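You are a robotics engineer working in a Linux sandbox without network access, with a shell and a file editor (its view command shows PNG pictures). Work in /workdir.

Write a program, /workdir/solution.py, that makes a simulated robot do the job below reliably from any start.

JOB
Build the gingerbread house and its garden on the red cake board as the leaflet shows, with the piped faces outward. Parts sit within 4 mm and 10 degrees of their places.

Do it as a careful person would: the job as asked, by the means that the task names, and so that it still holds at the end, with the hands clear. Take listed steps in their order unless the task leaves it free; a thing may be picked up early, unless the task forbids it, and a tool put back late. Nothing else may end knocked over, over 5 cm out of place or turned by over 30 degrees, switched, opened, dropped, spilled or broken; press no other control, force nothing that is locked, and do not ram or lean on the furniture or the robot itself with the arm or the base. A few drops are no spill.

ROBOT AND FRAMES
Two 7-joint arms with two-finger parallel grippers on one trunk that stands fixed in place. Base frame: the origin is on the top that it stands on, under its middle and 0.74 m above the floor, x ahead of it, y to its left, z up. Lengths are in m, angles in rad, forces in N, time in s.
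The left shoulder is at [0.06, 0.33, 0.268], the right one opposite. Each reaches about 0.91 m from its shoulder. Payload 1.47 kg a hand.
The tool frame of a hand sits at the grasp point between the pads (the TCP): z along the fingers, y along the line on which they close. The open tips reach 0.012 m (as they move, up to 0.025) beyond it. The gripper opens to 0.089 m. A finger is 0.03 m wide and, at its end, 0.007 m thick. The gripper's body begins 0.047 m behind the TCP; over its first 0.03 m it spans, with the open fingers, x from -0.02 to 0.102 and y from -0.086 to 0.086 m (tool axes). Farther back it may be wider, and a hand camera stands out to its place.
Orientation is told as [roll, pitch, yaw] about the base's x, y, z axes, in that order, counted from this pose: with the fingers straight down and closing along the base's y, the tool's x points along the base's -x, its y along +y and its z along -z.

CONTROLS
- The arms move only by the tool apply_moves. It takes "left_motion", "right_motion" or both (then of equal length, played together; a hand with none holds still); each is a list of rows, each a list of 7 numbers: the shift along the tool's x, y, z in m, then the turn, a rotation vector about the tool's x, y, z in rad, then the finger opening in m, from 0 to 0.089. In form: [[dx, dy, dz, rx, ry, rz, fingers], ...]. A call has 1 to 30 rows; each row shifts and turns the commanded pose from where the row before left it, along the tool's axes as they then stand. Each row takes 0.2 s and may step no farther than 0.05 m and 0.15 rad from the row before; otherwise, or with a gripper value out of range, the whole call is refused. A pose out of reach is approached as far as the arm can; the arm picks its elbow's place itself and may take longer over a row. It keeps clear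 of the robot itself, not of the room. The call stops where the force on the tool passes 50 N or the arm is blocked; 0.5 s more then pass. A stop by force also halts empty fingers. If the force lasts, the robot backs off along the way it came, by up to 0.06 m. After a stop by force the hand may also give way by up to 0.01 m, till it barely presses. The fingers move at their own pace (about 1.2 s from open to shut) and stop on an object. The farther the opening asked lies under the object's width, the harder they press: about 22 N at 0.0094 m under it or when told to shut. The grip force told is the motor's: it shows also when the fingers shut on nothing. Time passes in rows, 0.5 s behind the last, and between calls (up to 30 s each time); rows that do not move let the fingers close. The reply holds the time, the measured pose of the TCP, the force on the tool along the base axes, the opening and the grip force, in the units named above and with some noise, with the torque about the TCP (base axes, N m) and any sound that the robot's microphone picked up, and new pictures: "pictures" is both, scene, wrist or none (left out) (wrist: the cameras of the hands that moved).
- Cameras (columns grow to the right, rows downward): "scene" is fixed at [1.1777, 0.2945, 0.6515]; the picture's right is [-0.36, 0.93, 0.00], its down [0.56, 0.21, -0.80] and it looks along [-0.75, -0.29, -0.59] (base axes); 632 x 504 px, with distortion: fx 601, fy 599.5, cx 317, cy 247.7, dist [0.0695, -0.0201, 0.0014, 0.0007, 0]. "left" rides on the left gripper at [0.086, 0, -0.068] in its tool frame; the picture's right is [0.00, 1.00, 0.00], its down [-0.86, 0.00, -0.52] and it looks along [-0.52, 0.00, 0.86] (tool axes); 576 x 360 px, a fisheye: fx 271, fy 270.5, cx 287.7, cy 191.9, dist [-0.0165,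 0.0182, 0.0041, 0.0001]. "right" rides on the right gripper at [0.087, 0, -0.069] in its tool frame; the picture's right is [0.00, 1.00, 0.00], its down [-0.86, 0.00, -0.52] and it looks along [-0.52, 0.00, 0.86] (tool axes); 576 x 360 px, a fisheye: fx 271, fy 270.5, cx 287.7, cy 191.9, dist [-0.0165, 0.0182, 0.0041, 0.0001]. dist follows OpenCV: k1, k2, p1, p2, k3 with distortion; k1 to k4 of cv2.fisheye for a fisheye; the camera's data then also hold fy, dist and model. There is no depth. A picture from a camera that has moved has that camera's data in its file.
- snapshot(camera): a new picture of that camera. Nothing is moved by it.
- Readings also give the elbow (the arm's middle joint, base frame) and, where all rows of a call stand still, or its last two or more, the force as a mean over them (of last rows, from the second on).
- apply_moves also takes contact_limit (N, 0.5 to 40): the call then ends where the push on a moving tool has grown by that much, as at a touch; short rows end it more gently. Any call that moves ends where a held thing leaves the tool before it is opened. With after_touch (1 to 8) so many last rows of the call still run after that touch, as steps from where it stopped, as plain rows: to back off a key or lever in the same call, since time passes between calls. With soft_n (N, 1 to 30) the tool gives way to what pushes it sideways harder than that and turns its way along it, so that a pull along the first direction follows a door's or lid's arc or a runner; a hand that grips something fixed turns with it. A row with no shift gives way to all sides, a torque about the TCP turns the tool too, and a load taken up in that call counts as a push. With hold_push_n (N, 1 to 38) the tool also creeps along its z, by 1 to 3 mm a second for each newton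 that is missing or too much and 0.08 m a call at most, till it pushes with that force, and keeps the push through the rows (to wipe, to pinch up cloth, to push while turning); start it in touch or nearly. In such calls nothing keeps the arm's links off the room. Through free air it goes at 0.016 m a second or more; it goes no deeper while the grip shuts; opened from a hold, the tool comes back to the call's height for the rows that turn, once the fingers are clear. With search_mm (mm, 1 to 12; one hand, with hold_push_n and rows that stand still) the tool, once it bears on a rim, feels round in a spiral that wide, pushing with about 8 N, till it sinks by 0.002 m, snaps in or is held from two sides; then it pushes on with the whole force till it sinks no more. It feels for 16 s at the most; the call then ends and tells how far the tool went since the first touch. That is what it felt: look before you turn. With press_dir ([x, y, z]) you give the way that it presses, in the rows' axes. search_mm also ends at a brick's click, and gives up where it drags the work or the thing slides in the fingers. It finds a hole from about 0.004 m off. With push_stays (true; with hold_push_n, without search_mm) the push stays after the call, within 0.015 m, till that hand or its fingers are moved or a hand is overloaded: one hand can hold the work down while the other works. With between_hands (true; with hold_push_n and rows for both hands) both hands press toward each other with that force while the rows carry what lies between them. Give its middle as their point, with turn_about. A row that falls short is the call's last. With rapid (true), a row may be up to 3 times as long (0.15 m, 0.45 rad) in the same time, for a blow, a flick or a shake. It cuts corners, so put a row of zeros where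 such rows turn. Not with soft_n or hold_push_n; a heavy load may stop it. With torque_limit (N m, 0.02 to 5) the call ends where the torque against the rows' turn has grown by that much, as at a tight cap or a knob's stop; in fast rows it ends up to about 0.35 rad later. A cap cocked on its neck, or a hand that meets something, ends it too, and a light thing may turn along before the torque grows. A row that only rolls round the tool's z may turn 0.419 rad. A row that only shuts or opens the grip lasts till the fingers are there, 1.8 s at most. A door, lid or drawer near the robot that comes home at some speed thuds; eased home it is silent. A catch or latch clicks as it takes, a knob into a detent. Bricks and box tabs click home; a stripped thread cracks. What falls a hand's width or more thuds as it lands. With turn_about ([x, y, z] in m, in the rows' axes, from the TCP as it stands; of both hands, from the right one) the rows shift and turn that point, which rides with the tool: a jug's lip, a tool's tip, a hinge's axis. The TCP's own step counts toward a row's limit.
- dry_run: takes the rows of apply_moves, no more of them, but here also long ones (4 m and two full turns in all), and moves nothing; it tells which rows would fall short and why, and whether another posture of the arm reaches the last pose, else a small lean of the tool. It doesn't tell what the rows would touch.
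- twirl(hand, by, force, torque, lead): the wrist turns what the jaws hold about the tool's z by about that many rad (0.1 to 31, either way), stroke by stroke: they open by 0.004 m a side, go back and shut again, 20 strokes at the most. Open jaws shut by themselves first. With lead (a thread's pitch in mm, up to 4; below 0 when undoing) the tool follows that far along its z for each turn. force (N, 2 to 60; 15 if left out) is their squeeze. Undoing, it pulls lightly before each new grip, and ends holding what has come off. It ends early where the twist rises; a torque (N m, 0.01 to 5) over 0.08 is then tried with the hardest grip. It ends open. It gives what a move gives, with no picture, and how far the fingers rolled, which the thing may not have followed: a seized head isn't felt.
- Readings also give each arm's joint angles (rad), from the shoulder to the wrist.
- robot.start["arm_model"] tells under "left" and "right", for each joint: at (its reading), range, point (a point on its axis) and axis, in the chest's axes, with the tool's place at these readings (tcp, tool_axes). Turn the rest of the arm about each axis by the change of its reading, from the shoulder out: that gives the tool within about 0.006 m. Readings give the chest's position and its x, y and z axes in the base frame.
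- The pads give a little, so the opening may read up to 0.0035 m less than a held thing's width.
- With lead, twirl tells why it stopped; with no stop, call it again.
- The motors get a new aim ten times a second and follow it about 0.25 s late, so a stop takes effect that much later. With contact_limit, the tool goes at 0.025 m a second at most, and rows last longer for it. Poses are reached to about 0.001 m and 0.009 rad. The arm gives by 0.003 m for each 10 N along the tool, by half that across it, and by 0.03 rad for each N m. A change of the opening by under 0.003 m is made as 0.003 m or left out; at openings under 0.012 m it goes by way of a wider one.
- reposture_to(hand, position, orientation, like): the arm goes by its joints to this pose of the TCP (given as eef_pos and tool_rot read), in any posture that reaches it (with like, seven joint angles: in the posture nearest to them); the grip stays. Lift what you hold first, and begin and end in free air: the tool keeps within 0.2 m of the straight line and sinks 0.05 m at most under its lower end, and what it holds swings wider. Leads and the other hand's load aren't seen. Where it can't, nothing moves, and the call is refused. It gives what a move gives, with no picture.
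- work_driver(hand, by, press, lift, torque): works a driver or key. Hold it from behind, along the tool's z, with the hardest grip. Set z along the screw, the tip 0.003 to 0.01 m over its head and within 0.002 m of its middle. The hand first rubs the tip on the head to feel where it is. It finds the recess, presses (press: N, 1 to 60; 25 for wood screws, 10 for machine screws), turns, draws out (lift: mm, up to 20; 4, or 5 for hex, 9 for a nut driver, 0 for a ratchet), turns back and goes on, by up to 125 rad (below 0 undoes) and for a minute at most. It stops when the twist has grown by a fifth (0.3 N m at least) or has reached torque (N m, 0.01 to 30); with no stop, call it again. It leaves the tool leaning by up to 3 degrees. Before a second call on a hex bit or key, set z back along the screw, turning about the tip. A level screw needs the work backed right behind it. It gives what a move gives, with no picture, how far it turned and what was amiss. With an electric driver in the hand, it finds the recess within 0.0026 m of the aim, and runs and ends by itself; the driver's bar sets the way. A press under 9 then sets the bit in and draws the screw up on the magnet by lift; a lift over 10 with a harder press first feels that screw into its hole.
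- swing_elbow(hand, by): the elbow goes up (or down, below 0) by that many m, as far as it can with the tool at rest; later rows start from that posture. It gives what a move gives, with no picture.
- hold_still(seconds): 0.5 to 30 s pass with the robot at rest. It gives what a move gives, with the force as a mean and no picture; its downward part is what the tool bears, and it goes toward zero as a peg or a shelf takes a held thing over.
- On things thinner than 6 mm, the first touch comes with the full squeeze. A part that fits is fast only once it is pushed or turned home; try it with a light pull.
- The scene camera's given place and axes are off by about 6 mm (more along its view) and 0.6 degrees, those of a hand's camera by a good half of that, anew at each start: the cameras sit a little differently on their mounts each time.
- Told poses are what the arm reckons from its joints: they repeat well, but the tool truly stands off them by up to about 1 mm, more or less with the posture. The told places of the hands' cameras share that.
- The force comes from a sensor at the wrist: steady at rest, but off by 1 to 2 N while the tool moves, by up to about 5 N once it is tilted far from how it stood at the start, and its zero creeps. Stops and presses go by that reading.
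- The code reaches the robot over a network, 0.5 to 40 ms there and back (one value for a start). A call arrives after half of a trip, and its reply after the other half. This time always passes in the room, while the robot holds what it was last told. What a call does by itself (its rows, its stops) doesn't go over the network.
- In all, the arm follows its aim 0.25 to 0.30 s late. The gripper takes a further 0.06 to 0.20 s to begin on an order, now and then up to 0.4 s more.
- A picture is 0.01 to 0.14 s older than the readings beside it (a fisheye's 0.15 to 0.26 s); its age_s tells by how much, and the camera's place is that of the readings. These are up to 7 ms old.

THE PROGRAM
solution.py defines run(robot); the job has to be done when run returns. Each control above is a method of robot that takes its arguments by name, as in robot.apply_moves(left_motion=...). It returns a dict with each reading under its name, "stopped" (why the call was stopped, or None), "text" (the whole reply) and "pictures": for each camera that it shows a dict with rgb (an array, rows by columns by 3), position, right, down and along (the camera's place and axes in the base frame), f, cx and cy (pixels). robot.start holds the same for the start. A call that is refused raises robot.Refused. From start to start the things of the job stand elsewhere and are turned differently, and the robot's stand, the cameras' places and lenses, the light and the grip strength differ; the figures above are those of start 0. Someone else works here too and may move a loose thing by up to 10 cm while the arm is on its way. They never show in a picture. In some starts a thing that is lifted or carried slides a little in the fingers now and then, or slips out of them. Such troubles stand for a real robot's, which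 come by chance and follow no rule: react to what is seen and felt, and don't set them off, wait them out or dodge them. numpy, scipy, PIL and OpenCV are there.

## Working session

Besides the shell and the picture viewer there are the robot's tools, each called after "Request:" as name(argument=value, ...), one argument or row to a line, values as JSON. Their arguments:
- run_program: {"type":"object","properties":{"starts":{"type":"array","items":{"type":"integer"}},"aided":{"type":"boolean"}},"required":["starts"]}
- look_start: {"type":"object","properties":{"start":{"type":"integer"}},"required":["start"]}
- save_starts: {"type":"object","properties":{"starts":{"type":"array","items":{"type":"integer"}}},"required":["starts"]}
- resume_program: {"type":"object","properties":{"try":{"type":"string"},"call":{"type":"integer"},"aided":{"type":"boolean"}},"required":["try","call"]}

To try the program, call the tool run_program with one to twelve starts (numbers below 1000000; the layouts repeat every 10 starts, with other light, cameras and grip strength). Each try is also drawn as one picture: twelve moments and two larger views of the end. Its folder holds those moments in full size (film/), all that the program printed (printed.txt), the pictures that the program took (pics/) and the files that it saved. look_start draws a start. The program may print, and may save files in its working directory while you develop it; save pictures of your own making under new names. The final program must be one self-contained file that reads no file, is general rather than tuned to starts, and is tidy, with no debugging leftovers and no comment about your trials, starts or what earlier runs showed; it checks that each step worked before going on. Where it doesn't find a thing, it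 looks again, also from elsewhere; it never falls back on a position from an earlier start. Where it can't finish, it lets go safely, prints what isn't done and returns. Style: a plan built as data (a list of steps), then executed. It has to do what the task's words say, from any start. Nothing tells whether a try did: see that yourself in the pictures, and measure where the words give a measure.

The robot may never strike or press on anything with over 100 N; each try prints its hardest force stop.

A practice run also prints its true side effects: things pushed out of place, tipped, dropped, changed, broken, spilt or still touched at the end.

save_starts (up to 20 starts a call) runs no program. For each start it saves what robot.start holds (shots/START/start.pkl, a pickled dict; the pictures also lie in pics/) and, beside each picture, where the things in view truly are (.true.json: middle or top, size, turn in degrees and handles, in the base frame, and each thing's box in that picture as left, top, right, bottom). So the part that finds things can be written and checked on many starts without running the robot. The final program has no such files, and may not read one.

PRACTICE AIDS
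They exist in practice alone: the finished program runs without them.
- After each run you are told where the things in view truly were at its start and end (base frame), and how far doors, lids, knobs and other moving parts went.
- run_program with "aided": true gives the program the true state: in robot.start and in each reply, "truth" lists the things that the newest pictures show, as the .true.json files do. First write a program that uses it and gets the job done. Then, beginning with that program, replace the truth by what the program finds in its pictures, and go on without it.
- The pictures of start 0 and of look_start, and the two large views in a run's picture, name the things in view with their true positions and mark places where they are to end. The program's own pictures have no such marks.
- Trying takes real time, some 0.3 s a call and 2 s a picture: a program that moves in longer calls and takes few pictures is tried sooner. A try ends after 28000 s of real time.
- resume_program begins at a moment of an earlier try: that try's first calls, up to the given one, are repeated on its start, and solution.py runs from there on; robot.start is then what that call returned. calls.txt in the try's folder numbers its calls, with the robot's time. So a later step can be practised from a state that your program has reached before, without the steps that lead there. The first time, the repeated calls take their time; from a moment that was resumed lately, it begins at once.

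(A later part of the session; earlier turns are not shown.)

Request:
run_program(
  starts=[212,213,214,215,216,217,218,219,220,221,222,223],
)

```text
start 212: the program ran to its end; ended at 912 s after 507 calls; force stops 0; side effects: none; picture: runs/042_start212/film.png
truly, at the start (base frame, m): red cake board middle [0.414, 0.028, 0.02], turned 47.0 degrees; gingerbread gable middle [0.177, -0.073, 0.058], turned 47.0 degrees; gingerbread gable middle [0.498, 0.271, 0.058], turned 47.0 degrees; gingerbread roof panel middle [0.225, -0.117, 0.043], turned 47.0 degrees; gingerbread roof panel middle [0.545, 0.227, 0.043], turned 47.0 degrees; gingerbread side panel middle [0.293, -0.139, 0.036], turned 47.0 degrees; gingerbread side panel middle [0.572, 0.161, 0.036], turned 47.0 degrees; chocolate door middle [0.154, -0.194, 0.033], turned 47.0 degrees; forked tree biscuit middle [0.225, -0.213, 0.043], turned 47.0 degrees; pointed tree biscuit middle [0.279, -0.25, 0.052], turned 47.0 degrees; gingerbread fence middle [0.344, -0.18, 0.026], turned 47.0 degrees; forked tree biscuit middle [0.64, 0.234, 0.043], turned 47.0 degrees; pointed tree biscuit middle [0.681, 0.182, 0.052], turned 47.0 degrees; gingerbread fence middle [0.617, 0.113, 0.026], turned 47.0 degrees; wafer roll middle [0.535, -0.085, 0.019], turned -43.0 degrees; yellow fruit drop middle [0.398, -0.217, 0.021], turned 47.0 degrees
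truly, at the end (base frame, m): red cake board middle [0.414, 0.028, 0.02], turned 47.0 degrees; gingerbread gable middle [0.415, 0.028, 0.07], turned 48.0 degrees; gingerbread gable middle [0.352, 0.085, 0.07], turned -133.0 degrees; gingerbread roof panel middle [0.362, 0.033, 0.099], turned -42.0 degrees; gingerbread roof panel middle [0.405, 0.08, 0.099], turned 138.0 degrees; gingerbread side panel middle [0.353, 0.022, 0.048], turned -43.0 degrees; gingerbread side panel middle [0.415, 0.091, 0.048], turned 137.0 degrees; chocolate door middle [0.42, 0.022, 0.045], turned 47.0 degrees; forked tree biscuit middle [0.316, -0.016, 0.055], turned 47.0 degrees; pointed tree biscuit middle [0.316, -0.016, 0.064], turned -43.0 degrees; gingerbread fence middle [0.416, -0.096, 0.038], turned 47.0 degrees; forked tree biscuit middle [0.451, 0.13, 0.055], turned 47.0 degrees; pointed tree biscuit middle [0.451, 0.13, 0.064], turned -43.0 degrees; gingerbread fence middle [0.538, 0.036, 0.038], turned 47.0 degrees; wafer roll middle [0.385, 0.055, 0.126], turned -133.0 degrees; yellow fruit drop middle [0.432, -0.024, 0.033], turned 47.0 degrees
The house and its garden are built.

start 213: the program ran to its end; ended at 910 s after 513 calls; force stops 0; side effects: none; picture: runs/042_start213/film.png
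truly, at the start (base frame, m): red cake board middle [0.42, 0.032, 0.02], turned 44.0 degrees; gingerbread gable middle [0.179, -0.057, 0.058], turned 44.0 degrees; gingerbread gable middle [0.515, 0.271, 0.058], turned 44.0 degrees; gingerbread roof panel middle [0.224, -0.103, 0.043], turned 44.0 degrees; gingerbread roof panel middle [0.561, 0.225, 0.043], turned 44.0 degrees; gingerbread side panel middle [0.291, -0.129, 0.036], turned 44.0 degrees; gingerbread side panel middle [0.584, 0.157, 0.036], turned 44.0 degrees; chocolate door middle [0.149, -0.177, 0.033], turned 44.0 degrees; forked tree biscuit middle [0.219, -0.199, 0.043], turned 44.0 degrees; pointed tree biscuit middle [0.272, -0.238, 0.052], turned 44.0 degrees; gingerbread fence middle [0.34, -0.172, 0.026], turned 44.0 degrees; forked tree biscuit middle [0.656, 0.227, 0.043], turned 44.0 degrees; pointed tree biscuit middle [0.694, 0.173, 0.052], turned 44.0 degrees; gingerbread fence middle [0.626, 0.107, 0.026], turned 44.0 degrees; wafer roll middle [0.535, -0.086, 0.019], turned -46.0 degrees; yellow fruit drop middle [0.392, -0.212, 0.021], turned 44.0 degrees
truly, at the end (base frame, m): red cake board middle [0.42, 0.032, 0.02], turned 44.0 degrees; gingerbread gable middle [0.421, 0.032, 0.07], turned 44.0 degrees; gingerbread gable middle [0.361, 0.093, 0.07], turned -136.0 degrees; gingerbread roof panel middle [0.368, 0.04, 0.099], turned -46.0 degrees; gingerbread roof panel middle [0.414, 0.085, 0.099], turned 134.0 degrees; gingerbread side panel middle [0.357, 0.03, 0.048], turned -46.0 degrees; gingerbread side panel middle [0.425, 0.094, 0.048], turned 134.0 degrees; chocolate door middle [0.426, 0.026, 0.045], turned 44.0 degrees; forked tree biscuit middle [0.319, -0.007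, 0.055], turned 44.0 degrees; pointed tree biscuit middle [0.319, -0.007, 0.064], turned -46.0 degrees; gingerbread fence middle [0.415, -0.091, 0.038], turned 44.0 degrees; forked tree biscuit middle [0.462, 0.133, 0.055], turned 44.0 degrees; pointed tree biscuit middle [0.462, 0.133, 0.064], turned -46.0 degrees; gingerbread fence middle [0.544, 0.034, 0.038], turned 44.0 degrees; wafer roll middle [0.392, 0.062, 0.126], turned -136.0 degrees; yellow fruit drop middle [0.434, -0.02, 0.033], turned 44.0 degrees
The house and its garden are built.

start 214: the program ran to its end; ended at 949 s after 527 calls; force stops 0; side effects: none; picture: runs/042_start214/film.png
truly, at the start (base frame, m): red cake board middle [0.462, 0.085, 0.02], turned 45.0 degrees; gingerbread gable middle [0.222, -0.007, 0.058], turned 45.0 degrees; gingerbread gable middle [0.553, 0.326, 0.058], turned 45.0 degrees; gingerbread roof panel middle [0.268, -0.053, 0.043], turned 45.0 degrees; gingerbread roof panel middle [0.599, 0.28, 0.043], turned 45.0 degrees; gingerbread side panel middle [0.335, -0.077, 0.036], turned 45.0 degrees; gingerbread side panel middle [0.624, 0.213, 0.036], turned 45.0 degrees; chocolate door middle [0.193, -0.127, 0.033], turned 45.0 degrees; forked tree biscuit middle [0.264, -0.148, 0.043], turned 45.0 degrees; pointed tree biscuit middle [0.317, -0.187, 0.052], turned 45.0 degrees; gingerbread fence middle [0.384, -0.12, 0.026], turned 45.0 degrees; forked tree biscuit middle [0.695, 0.284, 0.043], turned 45.0 degrees; pointed tree biscuit middle [0.734, 0.231, 0.052], turned 45.0 degrees; gingerbread fence middle [0.667, 0.164, 0.026], turned 45.0 degrees; wafer roll middle [0.579, -0.031, 0.019], turned -45.0 degrees; yellow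 fruit drop middle [0.437, -0.159, 0.021], turned 45.0 degrees
truly, at the end (base frame, m): red cake board middle [0.462, 0.085, 0.02], turned 45.0 degrees; gingerbread gable middle [0.462, 0.085, 0.07], turned 45.0 degrees; gingerbread gable middle [0.401, 0.145, 0.07], turned -135.0 degrees; gingerbread roof panel middle [0.409, 0.091, 0.099], turned -45.0 degrees; gingerbread roof panel middle [0.454, 0.138, 0.099], turned 135.0 degrees; gingerbread side panel middle [0.399, 0.081, 0.048], turned -45.0 degrees; gingerbread side panel middle [0.464, 0.148, 0.048], turned 135.0 degrees; chocolate door middle [0.467, 0.079, 0.045], turned 46.0 degrees; forked tree biscuit middle [0.361, 0.045, 0.055], turned 45.0 degrees; pointed tree biscuit middle [0.361, 0.045, 0.064], turned -45.0 degrees; gingerbread fence middle [0.459, -0.039, 0.038], turned 45.0 degrees; forked tree biscuit middle [0.502, 0.186, 0.055], turned 45.0 degrees; pointed tree biscuit middle [0.503, 0.186, 0.064], turned -45.0 degrees; gingerbread fence middle [0.585, 0.089, 0.038], turned 46.0 degrees; wafer roll middle [0.432, 0.114, 0.126], turned -135.0 degrees; yellow fruit drop middle [0.477, 0.032, 0.033], turned 45.0 degrees
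The house and its garden are built.

start 215: the program ran to its end; ended at 1011 s after 569 calls; force stops 0; side effects: none; picture: runs/042_start215/film.png
truly, at the start (base frame, m): red cake board middle [0.444, 0.07, 0.02], turned 43.0 degrees; gingerbread gable middle [0.201, -0.014, 0.058], turned 43.0 degrees; gingerbread gable middle [0.544, 0.307, 0.058], turned 43.0 degrees; gingerbread roof panel middle [0.245, -0.061, 0.043], turned 43.0 degrees; gingerbread roof panel middle [0.588, 0.26, 0.043], turned 43.0 degrees; gingerbread side panel middle [0.311, -0.088, 0.036], turned 43.0 degrees; gingerbread side panel middle [0.611, 0.192, 0.036], turned 43.0 degrees; chocolate door middle [0.168, -0.133, 0.033], turned 43.0 degrees; forked tree biscuit middle [0.238, -0.157, 0.043], turned 43.0 degrees; pointed tree biscuit middle [0.29, -0.197, 0.052], turned 43.0 degrees; gingerbread fence middle [0.359, -0.132, 0.026], turned 43.0 degrees; forked tree biscuit middle [0.684, 0.26, 0.043], turned 43.0 degrees; pointed tree biscuit middle [0.721, 0.206, 0.052], turned 43.0 degrees; gingerbread fence middle [0.651, 0.141, 0.026], turned 43.0 degrees; wafer roll middle [0.557, -0.05, 0.019], turned -47.0 degrees; yellow fruit drop middle [0.411, -0.173, 0.021], turned 43.0 degrees
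truly, at the end (base frame, m): red cake board middle [0.443, 0.069, 0.02], turned 43.0 degrees; gingerbread gable middle [0.442, 0.068, 0.07], turned 43.0 degrees; gingerbread gable middle [0.385, 0.131, 0.07], turned -137.0 degrees; gingerbread roof panel middle [0.39, 0.078, 0.098], turned -47.0 degrees; gingerbread roof panel middle [0.438, 0.121, 0.098], turned 133.0 degrees; gingerbread side panel middle [0.379, 0.067, 0.048], turned -47.0 degrees; gingerbread side panel middle [0.447, 0.131, 0.048], turned 133.0 degrees; chocolate door middle [0.448, 0.062, 0.045], turned 42.0 degrees; forked tree biscuit middle [0.341, 0.031, 0.055], turned 43.0 degrees; pointed tree biscuit middle [0.341, 0.031, 0.064], turned -47.0 degrees; gingerbread fence middle [0.435, -0.055, 0.038], turned 43.0 degrees; forked tree biscuit middle [0.487, 0.168, 0.055], turned 43.0 degrees; pointed tree biscuit middle [0.488, 0.168, 0.064], turned 133.0 degrees; gingerbread fence middle [0.567, 0.068, 0.038], turned 43.0 degrees; wafer roll middle [0.413, 0.1, 0.126], turned 43.0 degrees; yellow fruit drop middle [0.456, 0.015, 0.033], turned 43.0 degrees
front right drop: the part is not where it was
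The house and its garden are built.

start 216: the program ran to its end; ended at 1011 s after 574 calls; force stops 0; side effects: none; picture: runs/042_start216/film.png
truly, at the start (base frame, m): red cake board middle [0.451, 0.049, 0.02], turned 45.0 degrees; gingerbread gable middle [0.211, -0.044, 0.058], turned 45.0 degrees; gingerbread gable middle [0.541, 0.291, 0.058], turned 45.0 degrees; gingerbread roof panel middle [0.258, -0.09, 0.043], turned 45.0 degrees; gingerbread roof panel middle [0.587, 0.245, 0.043], turned 45.0 degrees; gingerbread side panel middle [0.325, -0.114, 0.036], turned 45.0 degrees; gingerbread side panel middle [0.613, 0.178, 0.036], turned 45.0 degrees; chocolate door middle [0.184, -0.165, 0.033], turned 45.0 degrees; forked tree biscuit middle [0.255, -0.185, 0.043], turned 45.0 degrees; pointed tree biscuit middle [0.308, -0.224, 0.052], turned 45.0 degrees; gingerbread fence middle [0.375, -0.156, 0.026], turned 45.0 degrees; forked tree biscuit middle [0.683, 0.249, 0.043], turned 45.0 degrees; pointed tree biscuit middle [0.722, 0.197, 0.052], turned 45.0 degrees; gingerbread fence middle [0.655, 0.129, 0.026], turned 45.0 degrees; wafer roll middle [0.569, -0.066, 0.019], turned -45.0 degrees; yellow fruit drop middle [0.428, -0.195, 0.021], turned 45.0 degrees
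truly, at the end (base frame, m): red cake board middle [0.451, 0.049, 0.02], turned 45.0 degrees; gingerbread gable middle [0.451, 0.049, 0.07], turned 46.0 degrees; gingerbread gable middle [0.39, 0.109, 0.07], turned -134.0 degrees; gingerbread roof panel middle [0.399, 0.055, 0.099], turned -44.0 degrees; gingerbread roof panel middle [0.443, 0.102, 0.098], turned 136.0 degrees; gingerbread side panel middle [0.389, 0.046, 0.048], turned -45.0 degrees; gingerbread side panel middle [0.454, 0.112, 0.048], turned 135.0 degrees; chocolate door middle [0.457, 0.044, 0.045], turned 46.0 degrees; forked tree biscuit middle [0.351, 0.008, 0.055], turned 46.0 degrees; pointed tree biscuit middle [0.351, 0.008, 0.064], turned -44.0 degrees; gingerbread fence middle [0.449, -0.074, 0.038], turned 45.0 degrees; forked tree biscuit middle [0.49, 0.151, 0.055], turned 45.0 degrees; pointed tree biscuit middle [0.49, 0.151, 0.064], turned -44.0 degrees; gingerbread fence middle [0.575, 0.054, 0.038], turned 46.0 degrees; wafer roll middle [0.421, 0.079, 0.126], turned 46.0 degrees; yellow fruit drop middle [0.467, -0.003, 0.033], turned 45.0 degrees
back right drop: the fingers did not close on the part
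The house and its garden are built.

start 217: the program ran to its end; ended at 962 s after 557 calls; force stops 0; side effects: none; picture: runs/042_start217/film.png
truly, at the start (base frame, m): red cake board middle [0.391, 0.023, 0.02], turned 43.0 degrees; gingerbread gable middle [0.148, -0.06, 0.058], turned 43.0 degrees; gingerbread gable middle [0.491, 0.26, 0.058], turned 43.0 degrees; gingerbread roof panel middle [0.192, -0.108, 0.043], turned 43.0 degrees; gingerbread roof panel middle [0.536, 0.213, 0.043], turned 43.0 degrees; gingerbread side panel middle [0.259, -0.135, 0.036], turned 43.0 degrees; gingerbread side panel middle [0.558, 0.145, 0.036], turned 43.0 degrees; chocolate door middle [0.115, -0.179, 0.033], turned 43.0 degrees; forked tree biscuit middle [0.185, -0.203, 0.043], turned 43.0 degrees; pointed tree biscuit middle [0.237, -0.244, 0.052], turned 43.0 degrees; gingerbread fence middle [0.307, -0.179, 0.026], turned 43.0 degrees; forked tree biscuit middle [0.631, 0.213, 0.043], turned 43.0 degrees; pointed tree biscuit middle [0.668, 0.159, 0.052], turned 43.0 degrees; gingerbread fence middle [0.599, 0.094, 0.026], turned 43.0 degrees; wafer roll middle [0.504, -0.097, 0.019], turned -47.0 degrees; yellow fruit drop middle [0.358, -0.22, 0.021], turned 43.0 degrees
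truly, at the end (base frame, m): red cake board middle [0.391, 0.023, 0.02], turned 43.0 degrees; gingerbread gable middle [0.392, 0.023, 0.07], turned 43.0 degrees; gingerbread gable middle [0.333, 0.085, 0.07], turned -137.0 degrees; gingerbread roof panel middle [0.34, 0.031, 0.098], turned -47.0 degrees; gingerbread roof panel middle [0.386, 0.076, 0.099], turned 133.0 degrees; gingerbread side panel middle [0.328, 0.022, 0.048], turned -47.0 degrees; gingerbread side panel middle [0.396, 0.086, 0.048], turned 133.0 degrees; chocolate door middle [0.397, 0.017, 0.045], turned 43.0 degrees; forked tree biscuit middle [0.29, -0.014, 0.055], turned 43.0 degrees; pointed tree biscuit middle [0.29, -0.014, 0.064], turned -47.0 degrees; gingerbread fence middle [0.384, -0.1, 0.038], turned 43.0 degrees; forked tree biscuit middle [0.435, 0.122, 0.055], turned 43.0 degrees; pointed tree biscuit middle [0.435, 0.122, 0.064], turned -47.0 degrees; gingerbread fence middle [0.515, 0.022, 0.038], turned 43.0 degrees; wafer roll middle [0.364, 0.053, 0.126], turned -137.0 degrees; yellow fruit drop middle [0.405, -0.03, 0.033], turned 43.0 degrees
The house and its garden are built.

start 218: the program ran to its end; ended at 953 s after 550 calls; force stops 0; side effects: none; picture: runs/042_start218/film.png
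truly, at the start (base frame, m): red cake board middle [0.437, 0.067, 0.02], turned 46.0 degrees; gingerbread gable middle [0.199, -0.031, 0.058], turned 46.0 degrees; gingerbread gable middle [0.523, 0.309, 0.058], turned 46.0 degrees; gingerbread roof panel middle [0.246, -0.076, 0.043], turned 46.0 degrees; gingerbread roof panel middle [0.57, 0.264, 0.043], turned 46.0 degrees; gingerbread side panel middle [0.314, -0.099, 0.036], turned 46.0 degrees; gingerbread side panel middle [0.597, 0.198, 0.036], turned 46.0 degrees; chocolate door middle [0.174, -0.152, 0.033], turned 46.0 degrees; forked tree biscuit middle [0.245, -0.172, 0.043], turned 46.0 degrees; pointed tree biscuit middle [0.299, -0.209, 0.052], turned 46.0 degrees; gingerbread fence middle [0.365, -0.14, 0.026], turned 46.0 degrees; forked tree biscuit middle [0.666, 0.27, 0.043], turned 46.0 degrees; pointed tree biscuit middle [0.706, 0.218, 0.052], turned 46.0 degrees; gingerbread fence middle [0.64, 0.149, 0.026], turned 46.0 degrees; wafer roll middle [0.557, -0.047, 0.019], turned -44.0 degrees; yellow fruit drop middle [0.419, -0.178, 0.021], turned 46.0 degrees
truly, at the end (base frame, m): red cake board middle [0.437, 0.066, 0.02], turned 46.0 degrees; gingerbread gable middle [0.438, 0.067, 0.07], turned 46.0 degrees; gingerbread gable middle [0.377, 0.125, 0.07], turned -134.0 degrees; gingerbread roof panel middle [0.385, 0.073, 0.099], turned -44.0 degrees; gingerbread roof panel middle [0.429, 0.119, 0.099], turned 136.0 degrees; gingerbread side panel middle [0.375, 0.062, 0.048], turned -43.0 degrees; gingerbread side panel middle [0.44, 0.129, 0.048], turned 136.0 degrees; chocolate door middle [0.444, 0.061, 0.045], turned 46.0 degrees; forked tree biscuit middle [0.338, 0.024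, 0.055], turned 47.0 degrees; pointed tree biscuit middle [0.338, 0.024, 0.064], turned -43.0 degrees; gingerbread fence middle [0.437, -0.058, 0.038], turned 46.0 degrees; forked tree biscuit middle [0.476, 0.168, 0.055], turned 46.0 degrees; pointed tree biscuit middle [0.476, 0.168, 0.064], turned -44.0 degrees; gingerbread fence middle [0.562, 0.073, 0.038], turned 46.0 degrees; wafer roll middle [0.407, 0.095, 0.126], turned -134.0 degrees; yellow fruit drop middle [0.454, 0.014, 0.033], turned 46.0 degrees
front right drop: the part is not where it was
The house and its garden are built.

start 219: the program ran to its end; ended at 876 s after 493 calls; force stops 0; side effects: none; picture: runs/042_start219/film.png
truly, at the start (base frame, m): red cake board middle [0.426, 0.045, 0.02], turned 45.0 degrees; gingerbread gable middle [0.185, -0.045, 0.058], turned 45.0 degrees; gingerbread gable middle [0.52, 0.285, 0.058], turned 45.0 degrees; gingerbread roof panel middle [0.23, -0.091, 0.043], turned 45.0 degrees; gingerbread roof panel middle [0.565, 0.238, 0.043], turned 45.0 degrees; gingerbread side panel middle [0.297, -0.117, 0.036], turned 45.0 degrees; gingerbread side panel middle [0.589, 0.171, 0.036], turned 45.0 degrees; chocolate door middle [0.156, -0.165, 0.033], turned 45.0 degrees; forked tree biscuit middle [0.226, -0.187, 0.043], turned 45.0 degrees; pointed tree biscuit middle [0.279, -0.226, 0.052], turned 45.0 degrees; gingerbread fence middle [0.346, -0.16, 0.026], turned 45.0 degrees; forked tree biscuit middle [0.661, 0.241, 0.043], turned 45.0 degrees; pointed tree biscuit middle [0.699, 0.188, 0.052], turned 45.0 degrees; gingerbread fence middle [0.631, 0.121, 0.026], turned 45.0 degrees; wafer roll middle [0.542,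 -0.073, 0.019], turned -45.0 degrees; yellow fruit drop middle [0.399, -0.199, 0.021], turned 45.0 degrees
truly, at the end (base frame, m): red cake board middle [0.426, 0.045, 0.02], turned 45.0 degrees; gingerbread gable middle [0.427, 0.045, 0.07], turned 45.0 degrees; gingerbread gable middle [0.367, 0.105, 0.07], turned -135.0 degrees; gingerbread roof panel middle [0.373, 0.053, 0.099], turned -45.0 degrees; gingerbread roof panel middle [0.42, 0.098, 0.099], turned 135.0 degrees; gingerbread side panel middle [0.363, 0.042, 0.048], turned -45.0 degrees; gingerbread side panel middle [0.43, 0.107, 0.048], turned 134.0 degrees; chocolate door middle [0.432, 0.039, 0.045], turned 45.0 degrees; forked tree biscuit middle [0.325, 0.006, 0.055], turned 45.0 degrees; pointed tree biscuit middle [0.324, 0.005, 0.064], turned -45.0 degrees; gingerbread fence middle [0.422, -0.078, 0.038], turned 45.0 degrees; forked tree biscuit middle [0.468, 0.145, 0.055], turned 45.0 degrees; pointed tree biscuit middle [0.468, 0.145, 0.064], turned -45.0 degrees; gingerbread fence middle [0.55, 0.048, 0.038], turned 45.0 degrees; wafer roll middle [0.397, 0.075, 0.126], turned -136.0 degrees; yellow fruit drop middle [0.441, -0.009, 0.033], turned 45.0 degrees
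The house and its garden are built.

start 220: the program ran to its end; ended at 900 s after 518 calls; force stops 0; side effects: none; picture: runs/042_start220/film.png
truly, at the start (base frame, m): red cake board middle [0.458, 0.094, 0.02], turned 45.0 degrees; gingerbread gable middle [0.217, 0.004, 0.058], turned 45.0 degrees; gingerbread gable middle [0.552, 0.334, 0.058], turned 45.0 degrees; gingerbread roof panel middle [0.262, -0.042, 0.043], turned 45.0 degrees; gingerbread roof panel middle [0.597, 0.288, 0.043], turned 45.0 degrees; gingerbread side panel middle [0.329, -0.067, 0.036], turned 45.0 degrees; gingerbread side panel middle [0.621, 0.22, 0.036], turned 45.0 degrees; chocolate door middle [0.187, -0.116, 0.033], turned 45.0 degrees; forked tree biscuit middle [0.258, -0.137, 0.043], turned 45.0 degrees; pointed tree biscuit middle [0.311, -0.177, 0.052], turned 45.0 degrees; gingerbread fence middle [0.378, -0.11, 0.026], turned 45.0 degrees; forked tree biscuit middle [0.693, 0.29, 0.043], turned 45.0 degrees; pointed tree biscuit middle [0.731, 0.237, 0.052], turned 45.0 degrees; gingerbread fence middle [0.663, 0.17, 0.026], turned 45.0 degrees; wafer roll middle [0.573, -0.023, 0.019], turned -45.0 degrees; yellow fruit drop middle [0.431, -0.149, 0.021], turned 45.0 degrees
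truly, at the end (base frame, m): red cake board middle [0.458, 0.094, 0.02], turned 45.0 degrees; gingerbread gable middle [0.458, 0.094, 0.07], turned 45.0 degrees; gingerbread gable middle [0.398, 0.155, 0.07], turned -135.0 degrees; gingerbread roof panel middle [0.404, 0.103, 0.099], turned -45.0 degrees; gingerbread roof panel middle [0.451, 0.147, 0.099], turned 135.0 degrees; gingerbread side panel middle [0.395, 0.091, 0.048], turned -46.0 degrees; gingerbread side panel middle [0.462, 0.157, 0.048], turned 135.0 degrees; chocolate door middle [0.464, 0.089, 0.045], turned 45.0 degrees; forked tree biscuit middle [0.357, 0.055, 0.055], turned 44.0 degrees; pointed tree biscuit middle [0.357, 0.055, 0.064], turned -46.0 degrees; gingerbread fence middle [0.454, -0.029, 0.038], turned 44.0 degrees; forked tree biscuit middle [0.499, 0.195, 0.055], turned 44.0 degrees; pointed tree biscuit middle [0.499, 0.196, 0.064], turned -46.0 degrees; gingerbread fence middle [0.582, 0.097, 0.038], turned 45.0 degrees; wafer roll middle [0.429, 0.124, 0.126], turned 45.0 degrees; yellow fruit drop middle [0.472, 0.041, 0.033], turned 45.0 degrees
The house and its garden are built.

start 221: the program ran to its end; ended at 942 s after 530 calls; force stops 0; side effects: none; picture: runs/042_start221/film.png
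truly, at the start (base frame, m): red cake board middle [0.417, 0.03, 0.02], turned 44.0 degrees; gingerbread gable middle [0.175, -0.056, 0.058], turned 44.0 degrees; gingerbread gable middle [0.515, 0.268, 0.058], turned 44.0 degrees; gingerbread roof panel middle [0.219, -0.103, 0.043], turned 44.0 degrees; gingerbread roof panel middle [0.56, 0.221, 0.043], turned 44.0 degrees; gingerbread side panel middle [0.286, -0.13, 0.036], turned 44.0 degrees; gingerbread side panel middle [0.583, 0.153, 0.036], turned 44.0 degrees; chocolate door middle [0.143, -0.176, 0.033], turned 44.0 degrees; forked tree biscuit middle [0.213, -0.199, 0.043], turned 44.0 degrees; pointed tree biscuit middle [0.266, -0.239, 0.052], turned 44.0 degrees; gingerbread fence middle [0.334, -0.173, 0.026], turned 44.0 degrees; forked tree biscuit middle [0.655, 0.222, 0.043], turned 44.0 degrees; pointed tree biscuit middle [0.693, 0.168, 0.052], turned 44.0 degrees; gingerbread fence middle [0.624, 0.103, 0.026], turned 44.0 degrees; wafer roll middle [0.531, -0.09, 0.019], turned -46.0 degrees; yellow fruit drop middle [0.386, -0.213, 0.021], turned 44.0 degrees
truly, at the end (base frame, m): red cake board middle [0.417, 0.03, 0.02], turned 44.0 degrees; gingerbread gable middle [0.418, 0.03, 0.07], turned 43.0 degrees; gingerbread gable middle [0.359, 0.092, 0.07], turned -137.0 degrees; gingerbread roof panel middle [0.364, 0.039, 0.099], turned -47.0 degrees; gingerbread roof panel middle [0.412, 0.082, 0.099], turned 133.0 degrees; gingerbread side panel middle [0.354, 0.029, 0.048], turned -46.0 degrees; gingerbread side panel middle [0.423, 0.092, 0.048], turned 133.0 degrees; chocolate door middle [0.423, 0.025, 0.045], turned 44.0 degrees; forked tree biscuit middle [0.316, -0.009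, 0.055], turned 44.0 degrees; pointed tree biscuit middle [0.316, -0.008, 0.064], turned -46.0 degrees; gingerbread fence middle [0.41, -0.093, 0.038], turned 44.0 degrees; forked tree biscuit middle [0.461, 0.13, 0.055], turned 44.0 degrees; pointed tree biscuit middle [0.461, 0.129, 0.064], turned 134.0 degrees; gingerbread fence middle [0.541, 0.03, 0.038], turned 44.0 degrees; wafer roll middle [0.389, 0.061, 0.126], turned 44.0 degrees; yellow fruit drop middle [0.431, -0.023, 0.033], turned 44.0 degrees
left roof panel: the part slipped out of the fingers
The house and its garden are built.

start 222: the program ran to its end; ended at 962 s after 545 calls; force stops 0; side effects: none; picture: runs/042_start222/film.png
truly, at the start (base frame, m): red cake board middle [0.414, 0.028, 0.02], turned 47.0 degrees; gingerbread gable middle [0.177, -0.073, 0.058], turned 47.0 degrees; gingerbread gable middle [0.498, 0.271, 0.058], turned 47.0 degrees; gingerbread roof panel middle [0.225, -0.117, 0.043], turned 47.0 degrees; gingerbread roof panel middle [0.545, 0.227, 0.043], turned 47.0 degrees; gingerbread side panel middle [0.293, -0.139, 0.036], turned 47.0 degrees; gingerbread side panel middle [0.572, 0.161, 0.036], turned 47.0 degrees; chocolate door middle [0.154, -0.194, 0.033], turned 47.0 degrees; forked tree biscuit middle [0.225, -0.213, 0.043], turned 47.0 degrees; pointed tree biscuit middle [0.279, -0.25, 0.052], turned 47.0 degrees; gingerbread fence middle [0.344, -0.18, 0.026], turned 47.0 degrees; forked tree biscuit middle [0.64, 0.234, 0.043], turned 47.0 degrees; pointed tree biscuit middle [0.681, 0.182, 0.052], turned 47.0 degrees; gingerbread fence middle [0.617, 0.113, 0.026], turned 47.0 degrees; wafer roll middle [0.535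, -0.085, 0.019], turned -43.0 degrees; yellow fruit drop middle [0.398, -0.217, 0.021], turned 47.0 degrees
truly, at the end (base frame, m): red cake board middle [0.416, 0.03, 0.02], turned 47.0 degrees; gingerbread gable middle [0.416, 0.029, 0.07], turned 47.0 degrees; gingerbread gable middle [0.354, 0.088, 0.07], turned -133.0 degrees; gingerbread roof panel middle [0.363, 0.035, 0.099], turned -43.0 degrees; gingerbread roof panel middle [0.407, 0.082, 0.099], turned 137.0 degrees; gingerbread side panel middle [0.354, 0.025, 0.048], turned -43.0 degrees; gingerbread side panel middle [0.418, 0.092, 0.048], turned 137.0 degrees; chocolate door middle [0.422, 0.024, 0.045], turned 47.0 degrees; forked tree biscuit middle [0.317, -0.014, 0.055], turned 47.0 degrees; pointed tree biscuit middle [0.316, -0.015, 0.064], turned -43.0 degrees; gingerbread fence middle [0.417, -0.094, 0.038], turned 47.0 degrees; forked tree biscuit middle [0.453, 0.132, 0.055], turned 47.0 degrees; pointed tree biscuit middle [0.453, 0.131, 0.064], turned 137.0 degrees; gingerbread fence middle [0.54, 0.038, 0.038], turned 47.0 degrees; wafer roll middle [0.385, 0.059, 0.126], turned -133.0 degrees; yellow fruit drop middle [0.433, -0.023, 0.033], turned 47.0 degrees
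The house and its garden are built.

start 223: the program ran to its end; ended at 893 s after 497 calls; force stops 0; side effects: none; picture: runs/042_start223/film.png
truly, at the start (base frame, m): red cake board middle [0.42, 0.032, 0.02], turned 44.0 degrees; gingerbread gable middle [0.179, -0.057, 0.058], turned 44.0 degrees; gingerbread gable middle [0.515, 0.271, 0.058], turned 44.0 degrees; gingerbread roof panel middle [0.224, -0.103, 0.043], turned 44.0 degrees; gingerbread roof panel middle [0.561, 0.225, 0.043], turned 44.0 degrees; gingerbread side panel middle [0.291, -0.129, 0.036], turned 44.0 degrees; gingerbread side panel middle [0.584, 0.157, 0.036], turned 44.0 degrees; chocolate door middle [0.149, -0.177, 0.033], turned 44.0 degrees; forked tree biscuit middle [0.219, -0.199, 0.043], turned 44.0 degrees; pointed tree biscuit middle [0.272, -0.238, 0.052], turned 44.0 degrees; gingerbread fence middle [0.34, -0.172, 0.026], turned 44.0 degrees; forked tree biscuit middle [0.656, 0.227, 0.043], turned 44.0 degrees; pointed tree biscuit middle [0.694, 0.173, 0.052], turned 44.0 degrees; gingerbread fence middle [0.626, 0.107, 0.026], turned 44.0 degrees; wafer roll middle [0.535, -0.086, 0.019], turned -46.0 degrees; yellow fruit drop middle [0.392, -0.212, 0.021], turned 44.0 degrees
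truly, at the end (base frame, m): red cake board middle [0.42, 0.032, 0.02], turned 44.0 degrees; gingerbread gable middle [0.42, 0.032, 0.07], turned 45.0 degrees; gingerbread gable middle [0.36, 0.093, 0.07], turned -135.0 degrees; gingerbread roof panel middle [0.367, 0.04, 0.099], turned -45.0 degrees; gingerbread roof panel middle [0.413, 0.085, 0.099], turned 135.0 degrees; gingerbread side panel middle [0.357, 0.03, 0.048], turned -46.0 degrees; gingerbread side panel middle [0.423, 0.096, 0.048], turned 134.0 degrees; chocolate door middle [0.426, 0.026, 0.045], turned 45.0 degrees; forked tree biscuit middle [0.319, -0.008, 0.055], turned 44.0 degrees; pointed tree biscuit middle [0.319, -0.008, 0.064], turned -46.0 degrees; gingerbread fence middle [0.415, -0.092, 0.038], turned 44.0 degrees; forked tree biscuit middle [0.462, 0.132, 0.055], turned 45.0 degrees; pointed tree biscuit middle [0.461, 0.132, 0.064], turned -45.0 degrees; gingerbread fence middle [0.544, 0.034, 0.038], turned 45.0 degrees; wafer roll middle [0.391, 0.062, 0.126], turned 44.0 degrees; yellow fruit drop middle [0.435, -0.022, 0.033], turned 45.0 degrees
The house and its garden are built.
```

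```bash
cd /workdir/dev && cat ends.py && python ends.py 042; ls -la /workdir/solution.py; wc -l /workdir/solution.py; ls /workdir/runs | tail -15
```

```text
# ends.py prefix ... : the drops in the last pictures of final-build runs
from lib import *
import re
BOARDS={0:(458,94,44.6),1:(417,30,43.7),2:(414,28,47),3:(420,32,44.3),4:(462,85,45.2),5:(444,70,43.1),6:(451,49,45.4),7:(391,23,43),8:(437,67,46.4),9:(426,45,44.6)}
def view_of(f):
    j=json.load(open(f[:-4]+'.json')); j['rgb']=cv2.imread(f)[...,::-1]; return View(j,Camera(),[])
if __name__=='__main__':
    ims=[]; N=int(os.environ.get('N',250)); cams=os.environ.get('C','right,scene').split(',')
    for d in sorted(sum((glob.glob(f'/workdir/runs/{p}*') for p in sys.argv[1:]),[])):
        k=int(d.split('start')[1]); x,y,h=BOARDS[k%10]; B=shift(x,y)@turn('z',h)
        for cam in cams:
            v=view_of(sorted(glob.glob(f'{d}/pics/*_{cam}.png'),key=lambda f:int(os.path.basename(f).split('_')[0]))[-1])
            im=around(v,[],moved(B,np.array([0,-66,32])*MM),62,N); cv2.putText(im,str(k),(3,16),0,.55,(0,255,255),2); ims.append(im)
    sheet(ims,int(os.environ.get('K',6)))
-rw-r--r-- 1 agent agent 71435 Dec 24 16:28 /workdir/solution.py
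1475 /workdir/solution.py
041_start202
041_start208
041_start211
042_start212
042_start213
042_start214
042_start215
042_start216
042_start217
042_start218
042_start219
042_start220
042_start221
042_start222
042_start223
```

View /workdir/v/a.png

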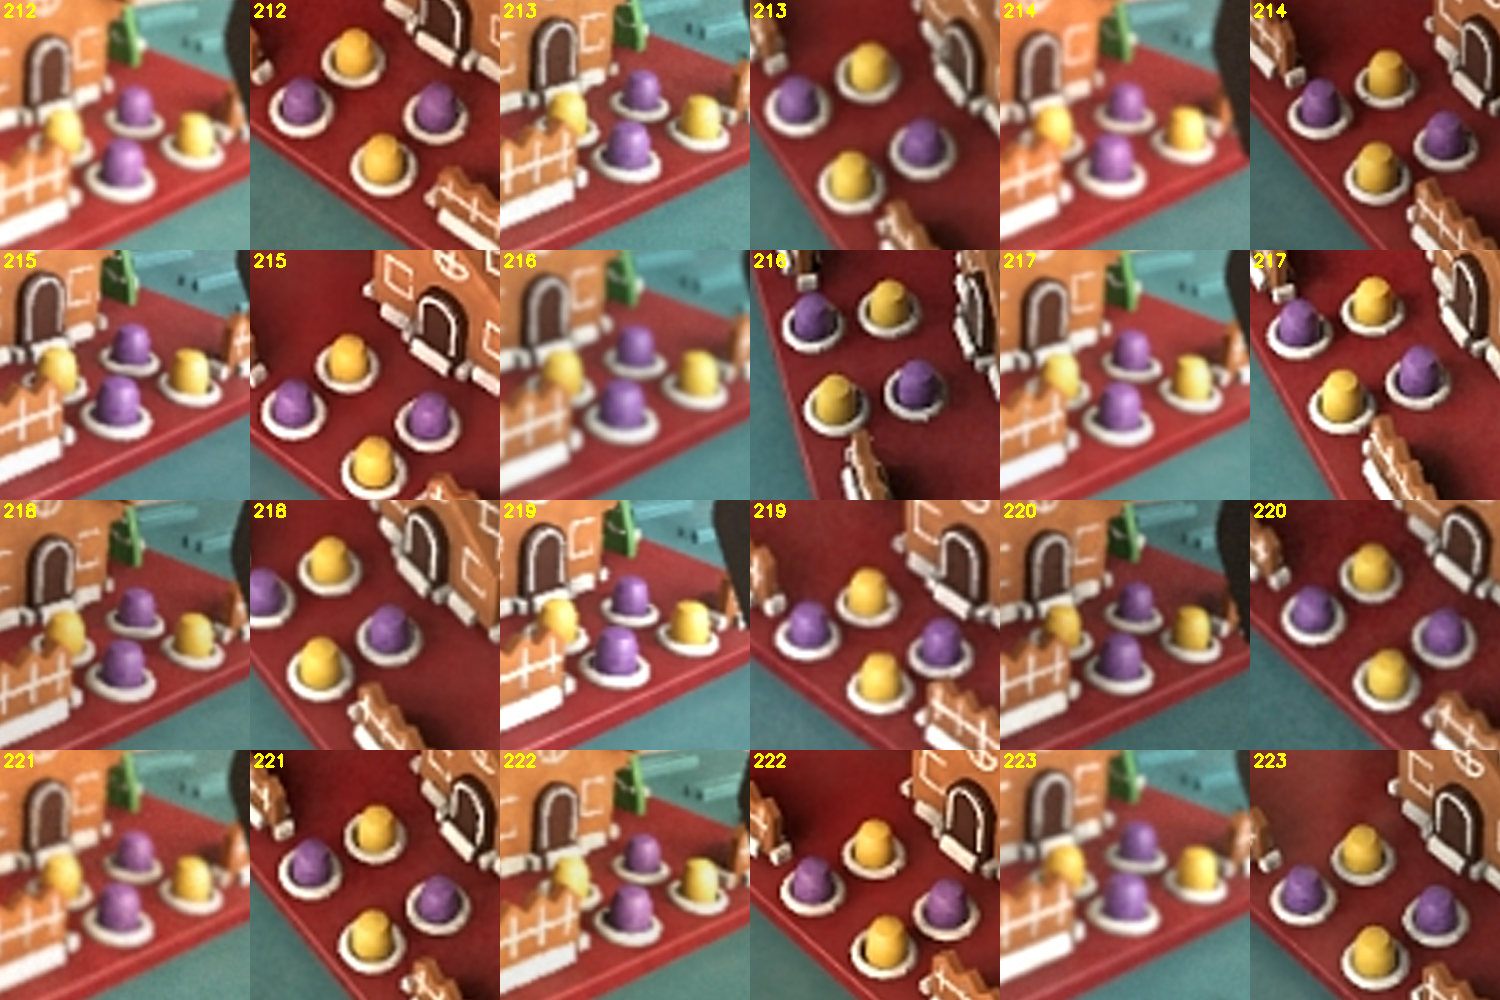

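```bash
cd /workdir/runs/042_start221; ls; cat printed.txt | head -80; ls film; grep -n -i "left the\|leaves\|stopped\|thud" calls.txt | head -40
```

```text
calls.txt
film
film.png
pics
printed.txt
solution.py
left roof panel: the part slipped out of the fingers
The house and its garden are built.
00_0s.png
01_182s.png
02_381s.png
03_541s.png
04_630s.png
05_731s.png
06_804s.png
07_830s.png
08_858s.png
09_891s.png
10_925s.png
11_942s.png
```

View /workdir/runs/042_start221/film.png

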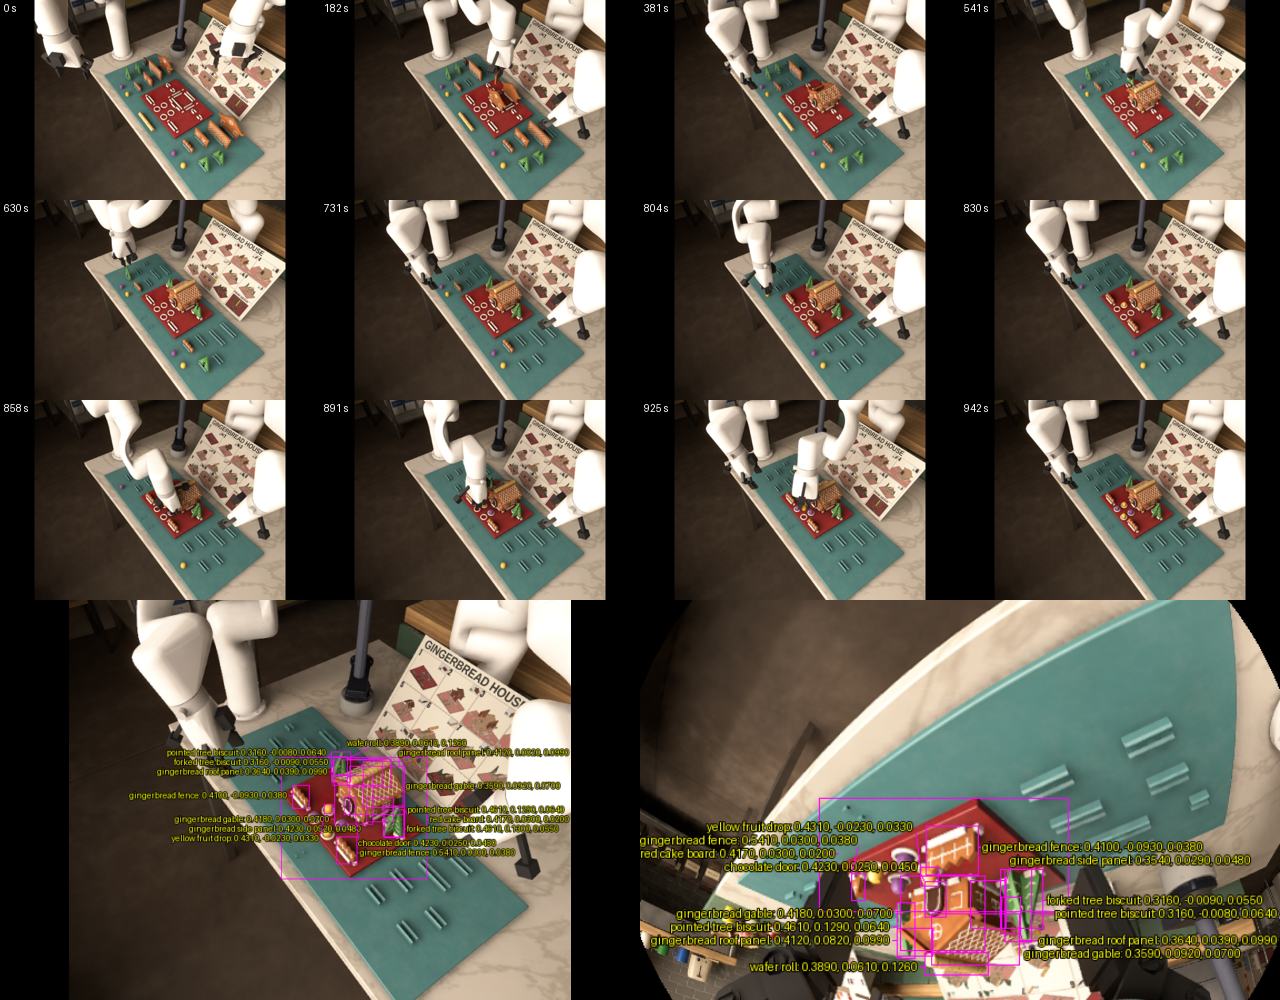

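```bash
cd /workdir/runs/042_start221; cmp solution.py /workdir/solution.py && echo same; wc -l calls.txt; sed -n 1,5p calls.txt | cut -c1-220; grep -v "^[0-9 ]*[0-9.]* s *apply_moves *$" calls.txt | cut -c1-160 | sed -n 60,200p; ls pics | wc -l
```

```text
same
530 calls.txt
1 1.3 s apply_moves
2 8.8 s apply_moves
3 9.6 s apply_moves
4 10.8 s reposture_to
5 17.4 s apply_moves
450 800.6 s dry_run
469 834.3 s dry_run
489 874.2 s dry_run
507 903.0 s reposture_to
509 909.0 s reposture_to
510 909.1 s dry_run
529 941.1 s reposture_to
586
```

```bash
cd /workdir/runs/042_start221; ls pics | grep png | head -150 | tr '\n' ' '; echo; cat pics/$(ls pics | grep json | sed -n 60p) | head -c 700; echo; awk '$2>190 && $2<385' calls.txt | awk '{printf "%s:%s:%s  ", $1,$2,substr($4,1,3)}'; echo; grep -n "slipped out" -B12 -A6 /workdir/solution.py | sed -n 1,120p
```

```text
000_left.png 000_right.png 000_scene.png 001_left.png 001_right.png 001_scene.png 012_left.png 014_left.png 017_left.png 019_left.png 025_right.png 028_right.png 030_right.png 033_right.png 040_left.png 040_right.png 040_scene.png 047_left.png 047_right.png 047_scene.png 055_left.png 055_right.png 055_scene.png 057_left.png 057_right.png 057_scene.png 059_left.png 059_right.png 059_scene.png 066_left.png 066_right.png 066_scene.png 071_left.png 071_right.png 071_scene.png 078_left.png 078_right.png 078_scene.png 080_left.png 080_right.png 080_scene.png 087_left.png 087_right.png 087_scene.png 094_left.png 094_right.png 094_scene.png 099_left.png 099_right.png 099_scene.png 106_left.png 106_right.png 106_scene.png 108_left.png 108_right.png 108_scene.png 111_left.png 111_right.png 111_scene.png 117_left.png 117_right.png 117_scene.png 122_left.png 122_right.png 122_scene.png 129_left.png 129_right.png 129_scene.png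 131_left.png 131_right.png 131_scene.png 134_left.png 134_right.png 134_scene.png 140_left.png 140_right.png 140_scene.png 148_left.png 148_right.png 148_scene.png 150_left.png 150_right.png 150_scene.png 156_left.png 156_right.png 156_scene.png 160_left.png 160_right.png 160_scene.png 162_left.png 162_right.png 162_scene.png 168_left.png 168_right.png 168_scene.png 173_left.png 173_right.png 173_scene.png 179_left.png 179_right.png 179_scene.png 181_left.png 181_right.png 181_scene.png 183_left.png 183_right.png 183_scene.png 190_left.png 190_right.png 190_scene.png 194_left.png 194_right.png 194_scene.png 196_left.png 196_right.png 196_scene.png 220_left.png 220_right.png 220_scene.png 223_left.png 223_right.png 223_scene.png 229_left.png 229_right.png 229_scene.png 231_left.png 231_right.png 231_scene.png 237_left.png 237_right.png 237_scene.png 239_left.png 239_right.png 239_scene.png 241_left.png 241_right.png 241_scene.png 247_left.png 247_right.png 247_scene.png 252_left.png 252_right.png 252_scene.png 272_left.png 272_right.png 272_scene.png 274_left.png 274_right.png 274_scene.png 276_left.png 
{"position": [0.6347, 0.3186, 0.2004], "right": [0.7524, -0.6586, 0.0014], "down": [-0.3949, -0.4494, 0.8013], "along": [-0.5272, -0.6035, -0.5983], "f": 271.0, "cx": 287.7, "cy": 191.9, "fy": 270.5, "dist": [-0.0165, 0.0182, 0.0041, 0.0001], "model": "fisheye", "age_s": 0.189}
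91:192.6:app  92:193.6:app  93:194.3:app  94:196.0:app  95:196.7:app  96:198.7:app  97:201.7:app  98:202.6:rep  99:203.3:app  100:205.6:rep  101:205.7:dry  102:212.4:app  103:213.2:app  104:213.9:app  105:216.8:app  106:217.9:app  107:218.7:app  108:219.8:app  109:225.2:app  110:226.0:app  111:228.5:app  112:229.2:app  113:236.7:app  114:237.8:app  115:238.6:app  116:239.8:app  117:240.6:app  118:242.4:app  119:246.1:app  120:246.8:rep  121:247.6:app  122:255.3:app  123:256.5:swi  124:257.9:rep  125:258.7:rep  126:258.7:dry  127:264.5:app  128:265.3:app  129:267.6:app  130:268.4:app  131:271.6:app  132:272.7:app  133:273.5:app  134:274.6:app  135:279.9:app  136:280.7:app  137:283.7:app  138:290.1:app  139:292.1:rep  140:292.8:app  141:296.4:app  142:297.2:app  143:298.6:app  144:299.4:app  145:301.5:app  146:305.5:app  147:306.3:rep  148:307.0:app  149:309.3:rep  150:309.4:dry  151:316.3:app  152:317.1:app  153:317.8:app  154:321.0:app  155:322.1:app  156:322.9:app  157:324.0:app  158:328.9:app  159:329.6:app  160:331.7:app  161:332.4:app  162:335.2:app  163:336.0:app  164:337.5:app  165:338.2:app  166:340.4:app  167:345.3:app  168:346.2:app  169:347.0:rep  170:347.8:app  171:350.4:rep  172:350.4:dry  173:355.6:app  174:356.4:app  175:358.9:app  176:359.6:app  177:362.2:app  178:364.5:app  179:365.2:app  180:366.8:app  181:367.5:app  182:368.3:app  183:369.0:app  184:369.8:app  185:370.6:app  186:371.3:app  187:372.1:app  188:372.8:app  189:373.8:app  190:374.5:app  191:376.5:app  192:381.0:app  193:381.8:rep  194:382.6:app  195:383.3:app  
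843-
844-    def grips(self):
845-        """Whether the fingers bear on something. A light grip drowns in the noise now and then, so it is read anew."""
846-        for _ in range(8):
847-            if self.reading("grip_force") > 0.35:
848-                return self.width > 3.5
849-            self.pause()
850-        return False
851-
852-    def check_load(self):
853-        if self.load and not self.grips():
854-            self.load = None
855:            raise Hitch("the part slipped out of the fingers")
856-
857-    def grasp(self, width, squeeze):
858-        """Closes on something that wide; anew if the grip is slack, for the fingers never stop quite alike."""
859-        self.set_fingers(width - squeeze)
860-        for _ in range(4):
861-            if self.reading("grip_force") < 1.5:
```

```bash
cd /workdir/runs/042_start221; python - <<'E'
import cv2, numpy as np
ks=[134,140,148,150,156,160,162,168,173,179,181,183]
ims=[]
for k in ks:
    im=cv2.imread(f'pics/{k:03d}_scene.png')[60:440,200:600]
    cv2.putText(im,str(k),(5,22),0,.8,(0,255,255),2); ims.append(im)
rows=[np.hstack(ims[i:i+4]) for i in range(0,12,4)]
cv2.imwrite('/workdir/v/slip221.png',np.vstack(rows))
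E
```

```text
(no output)
```

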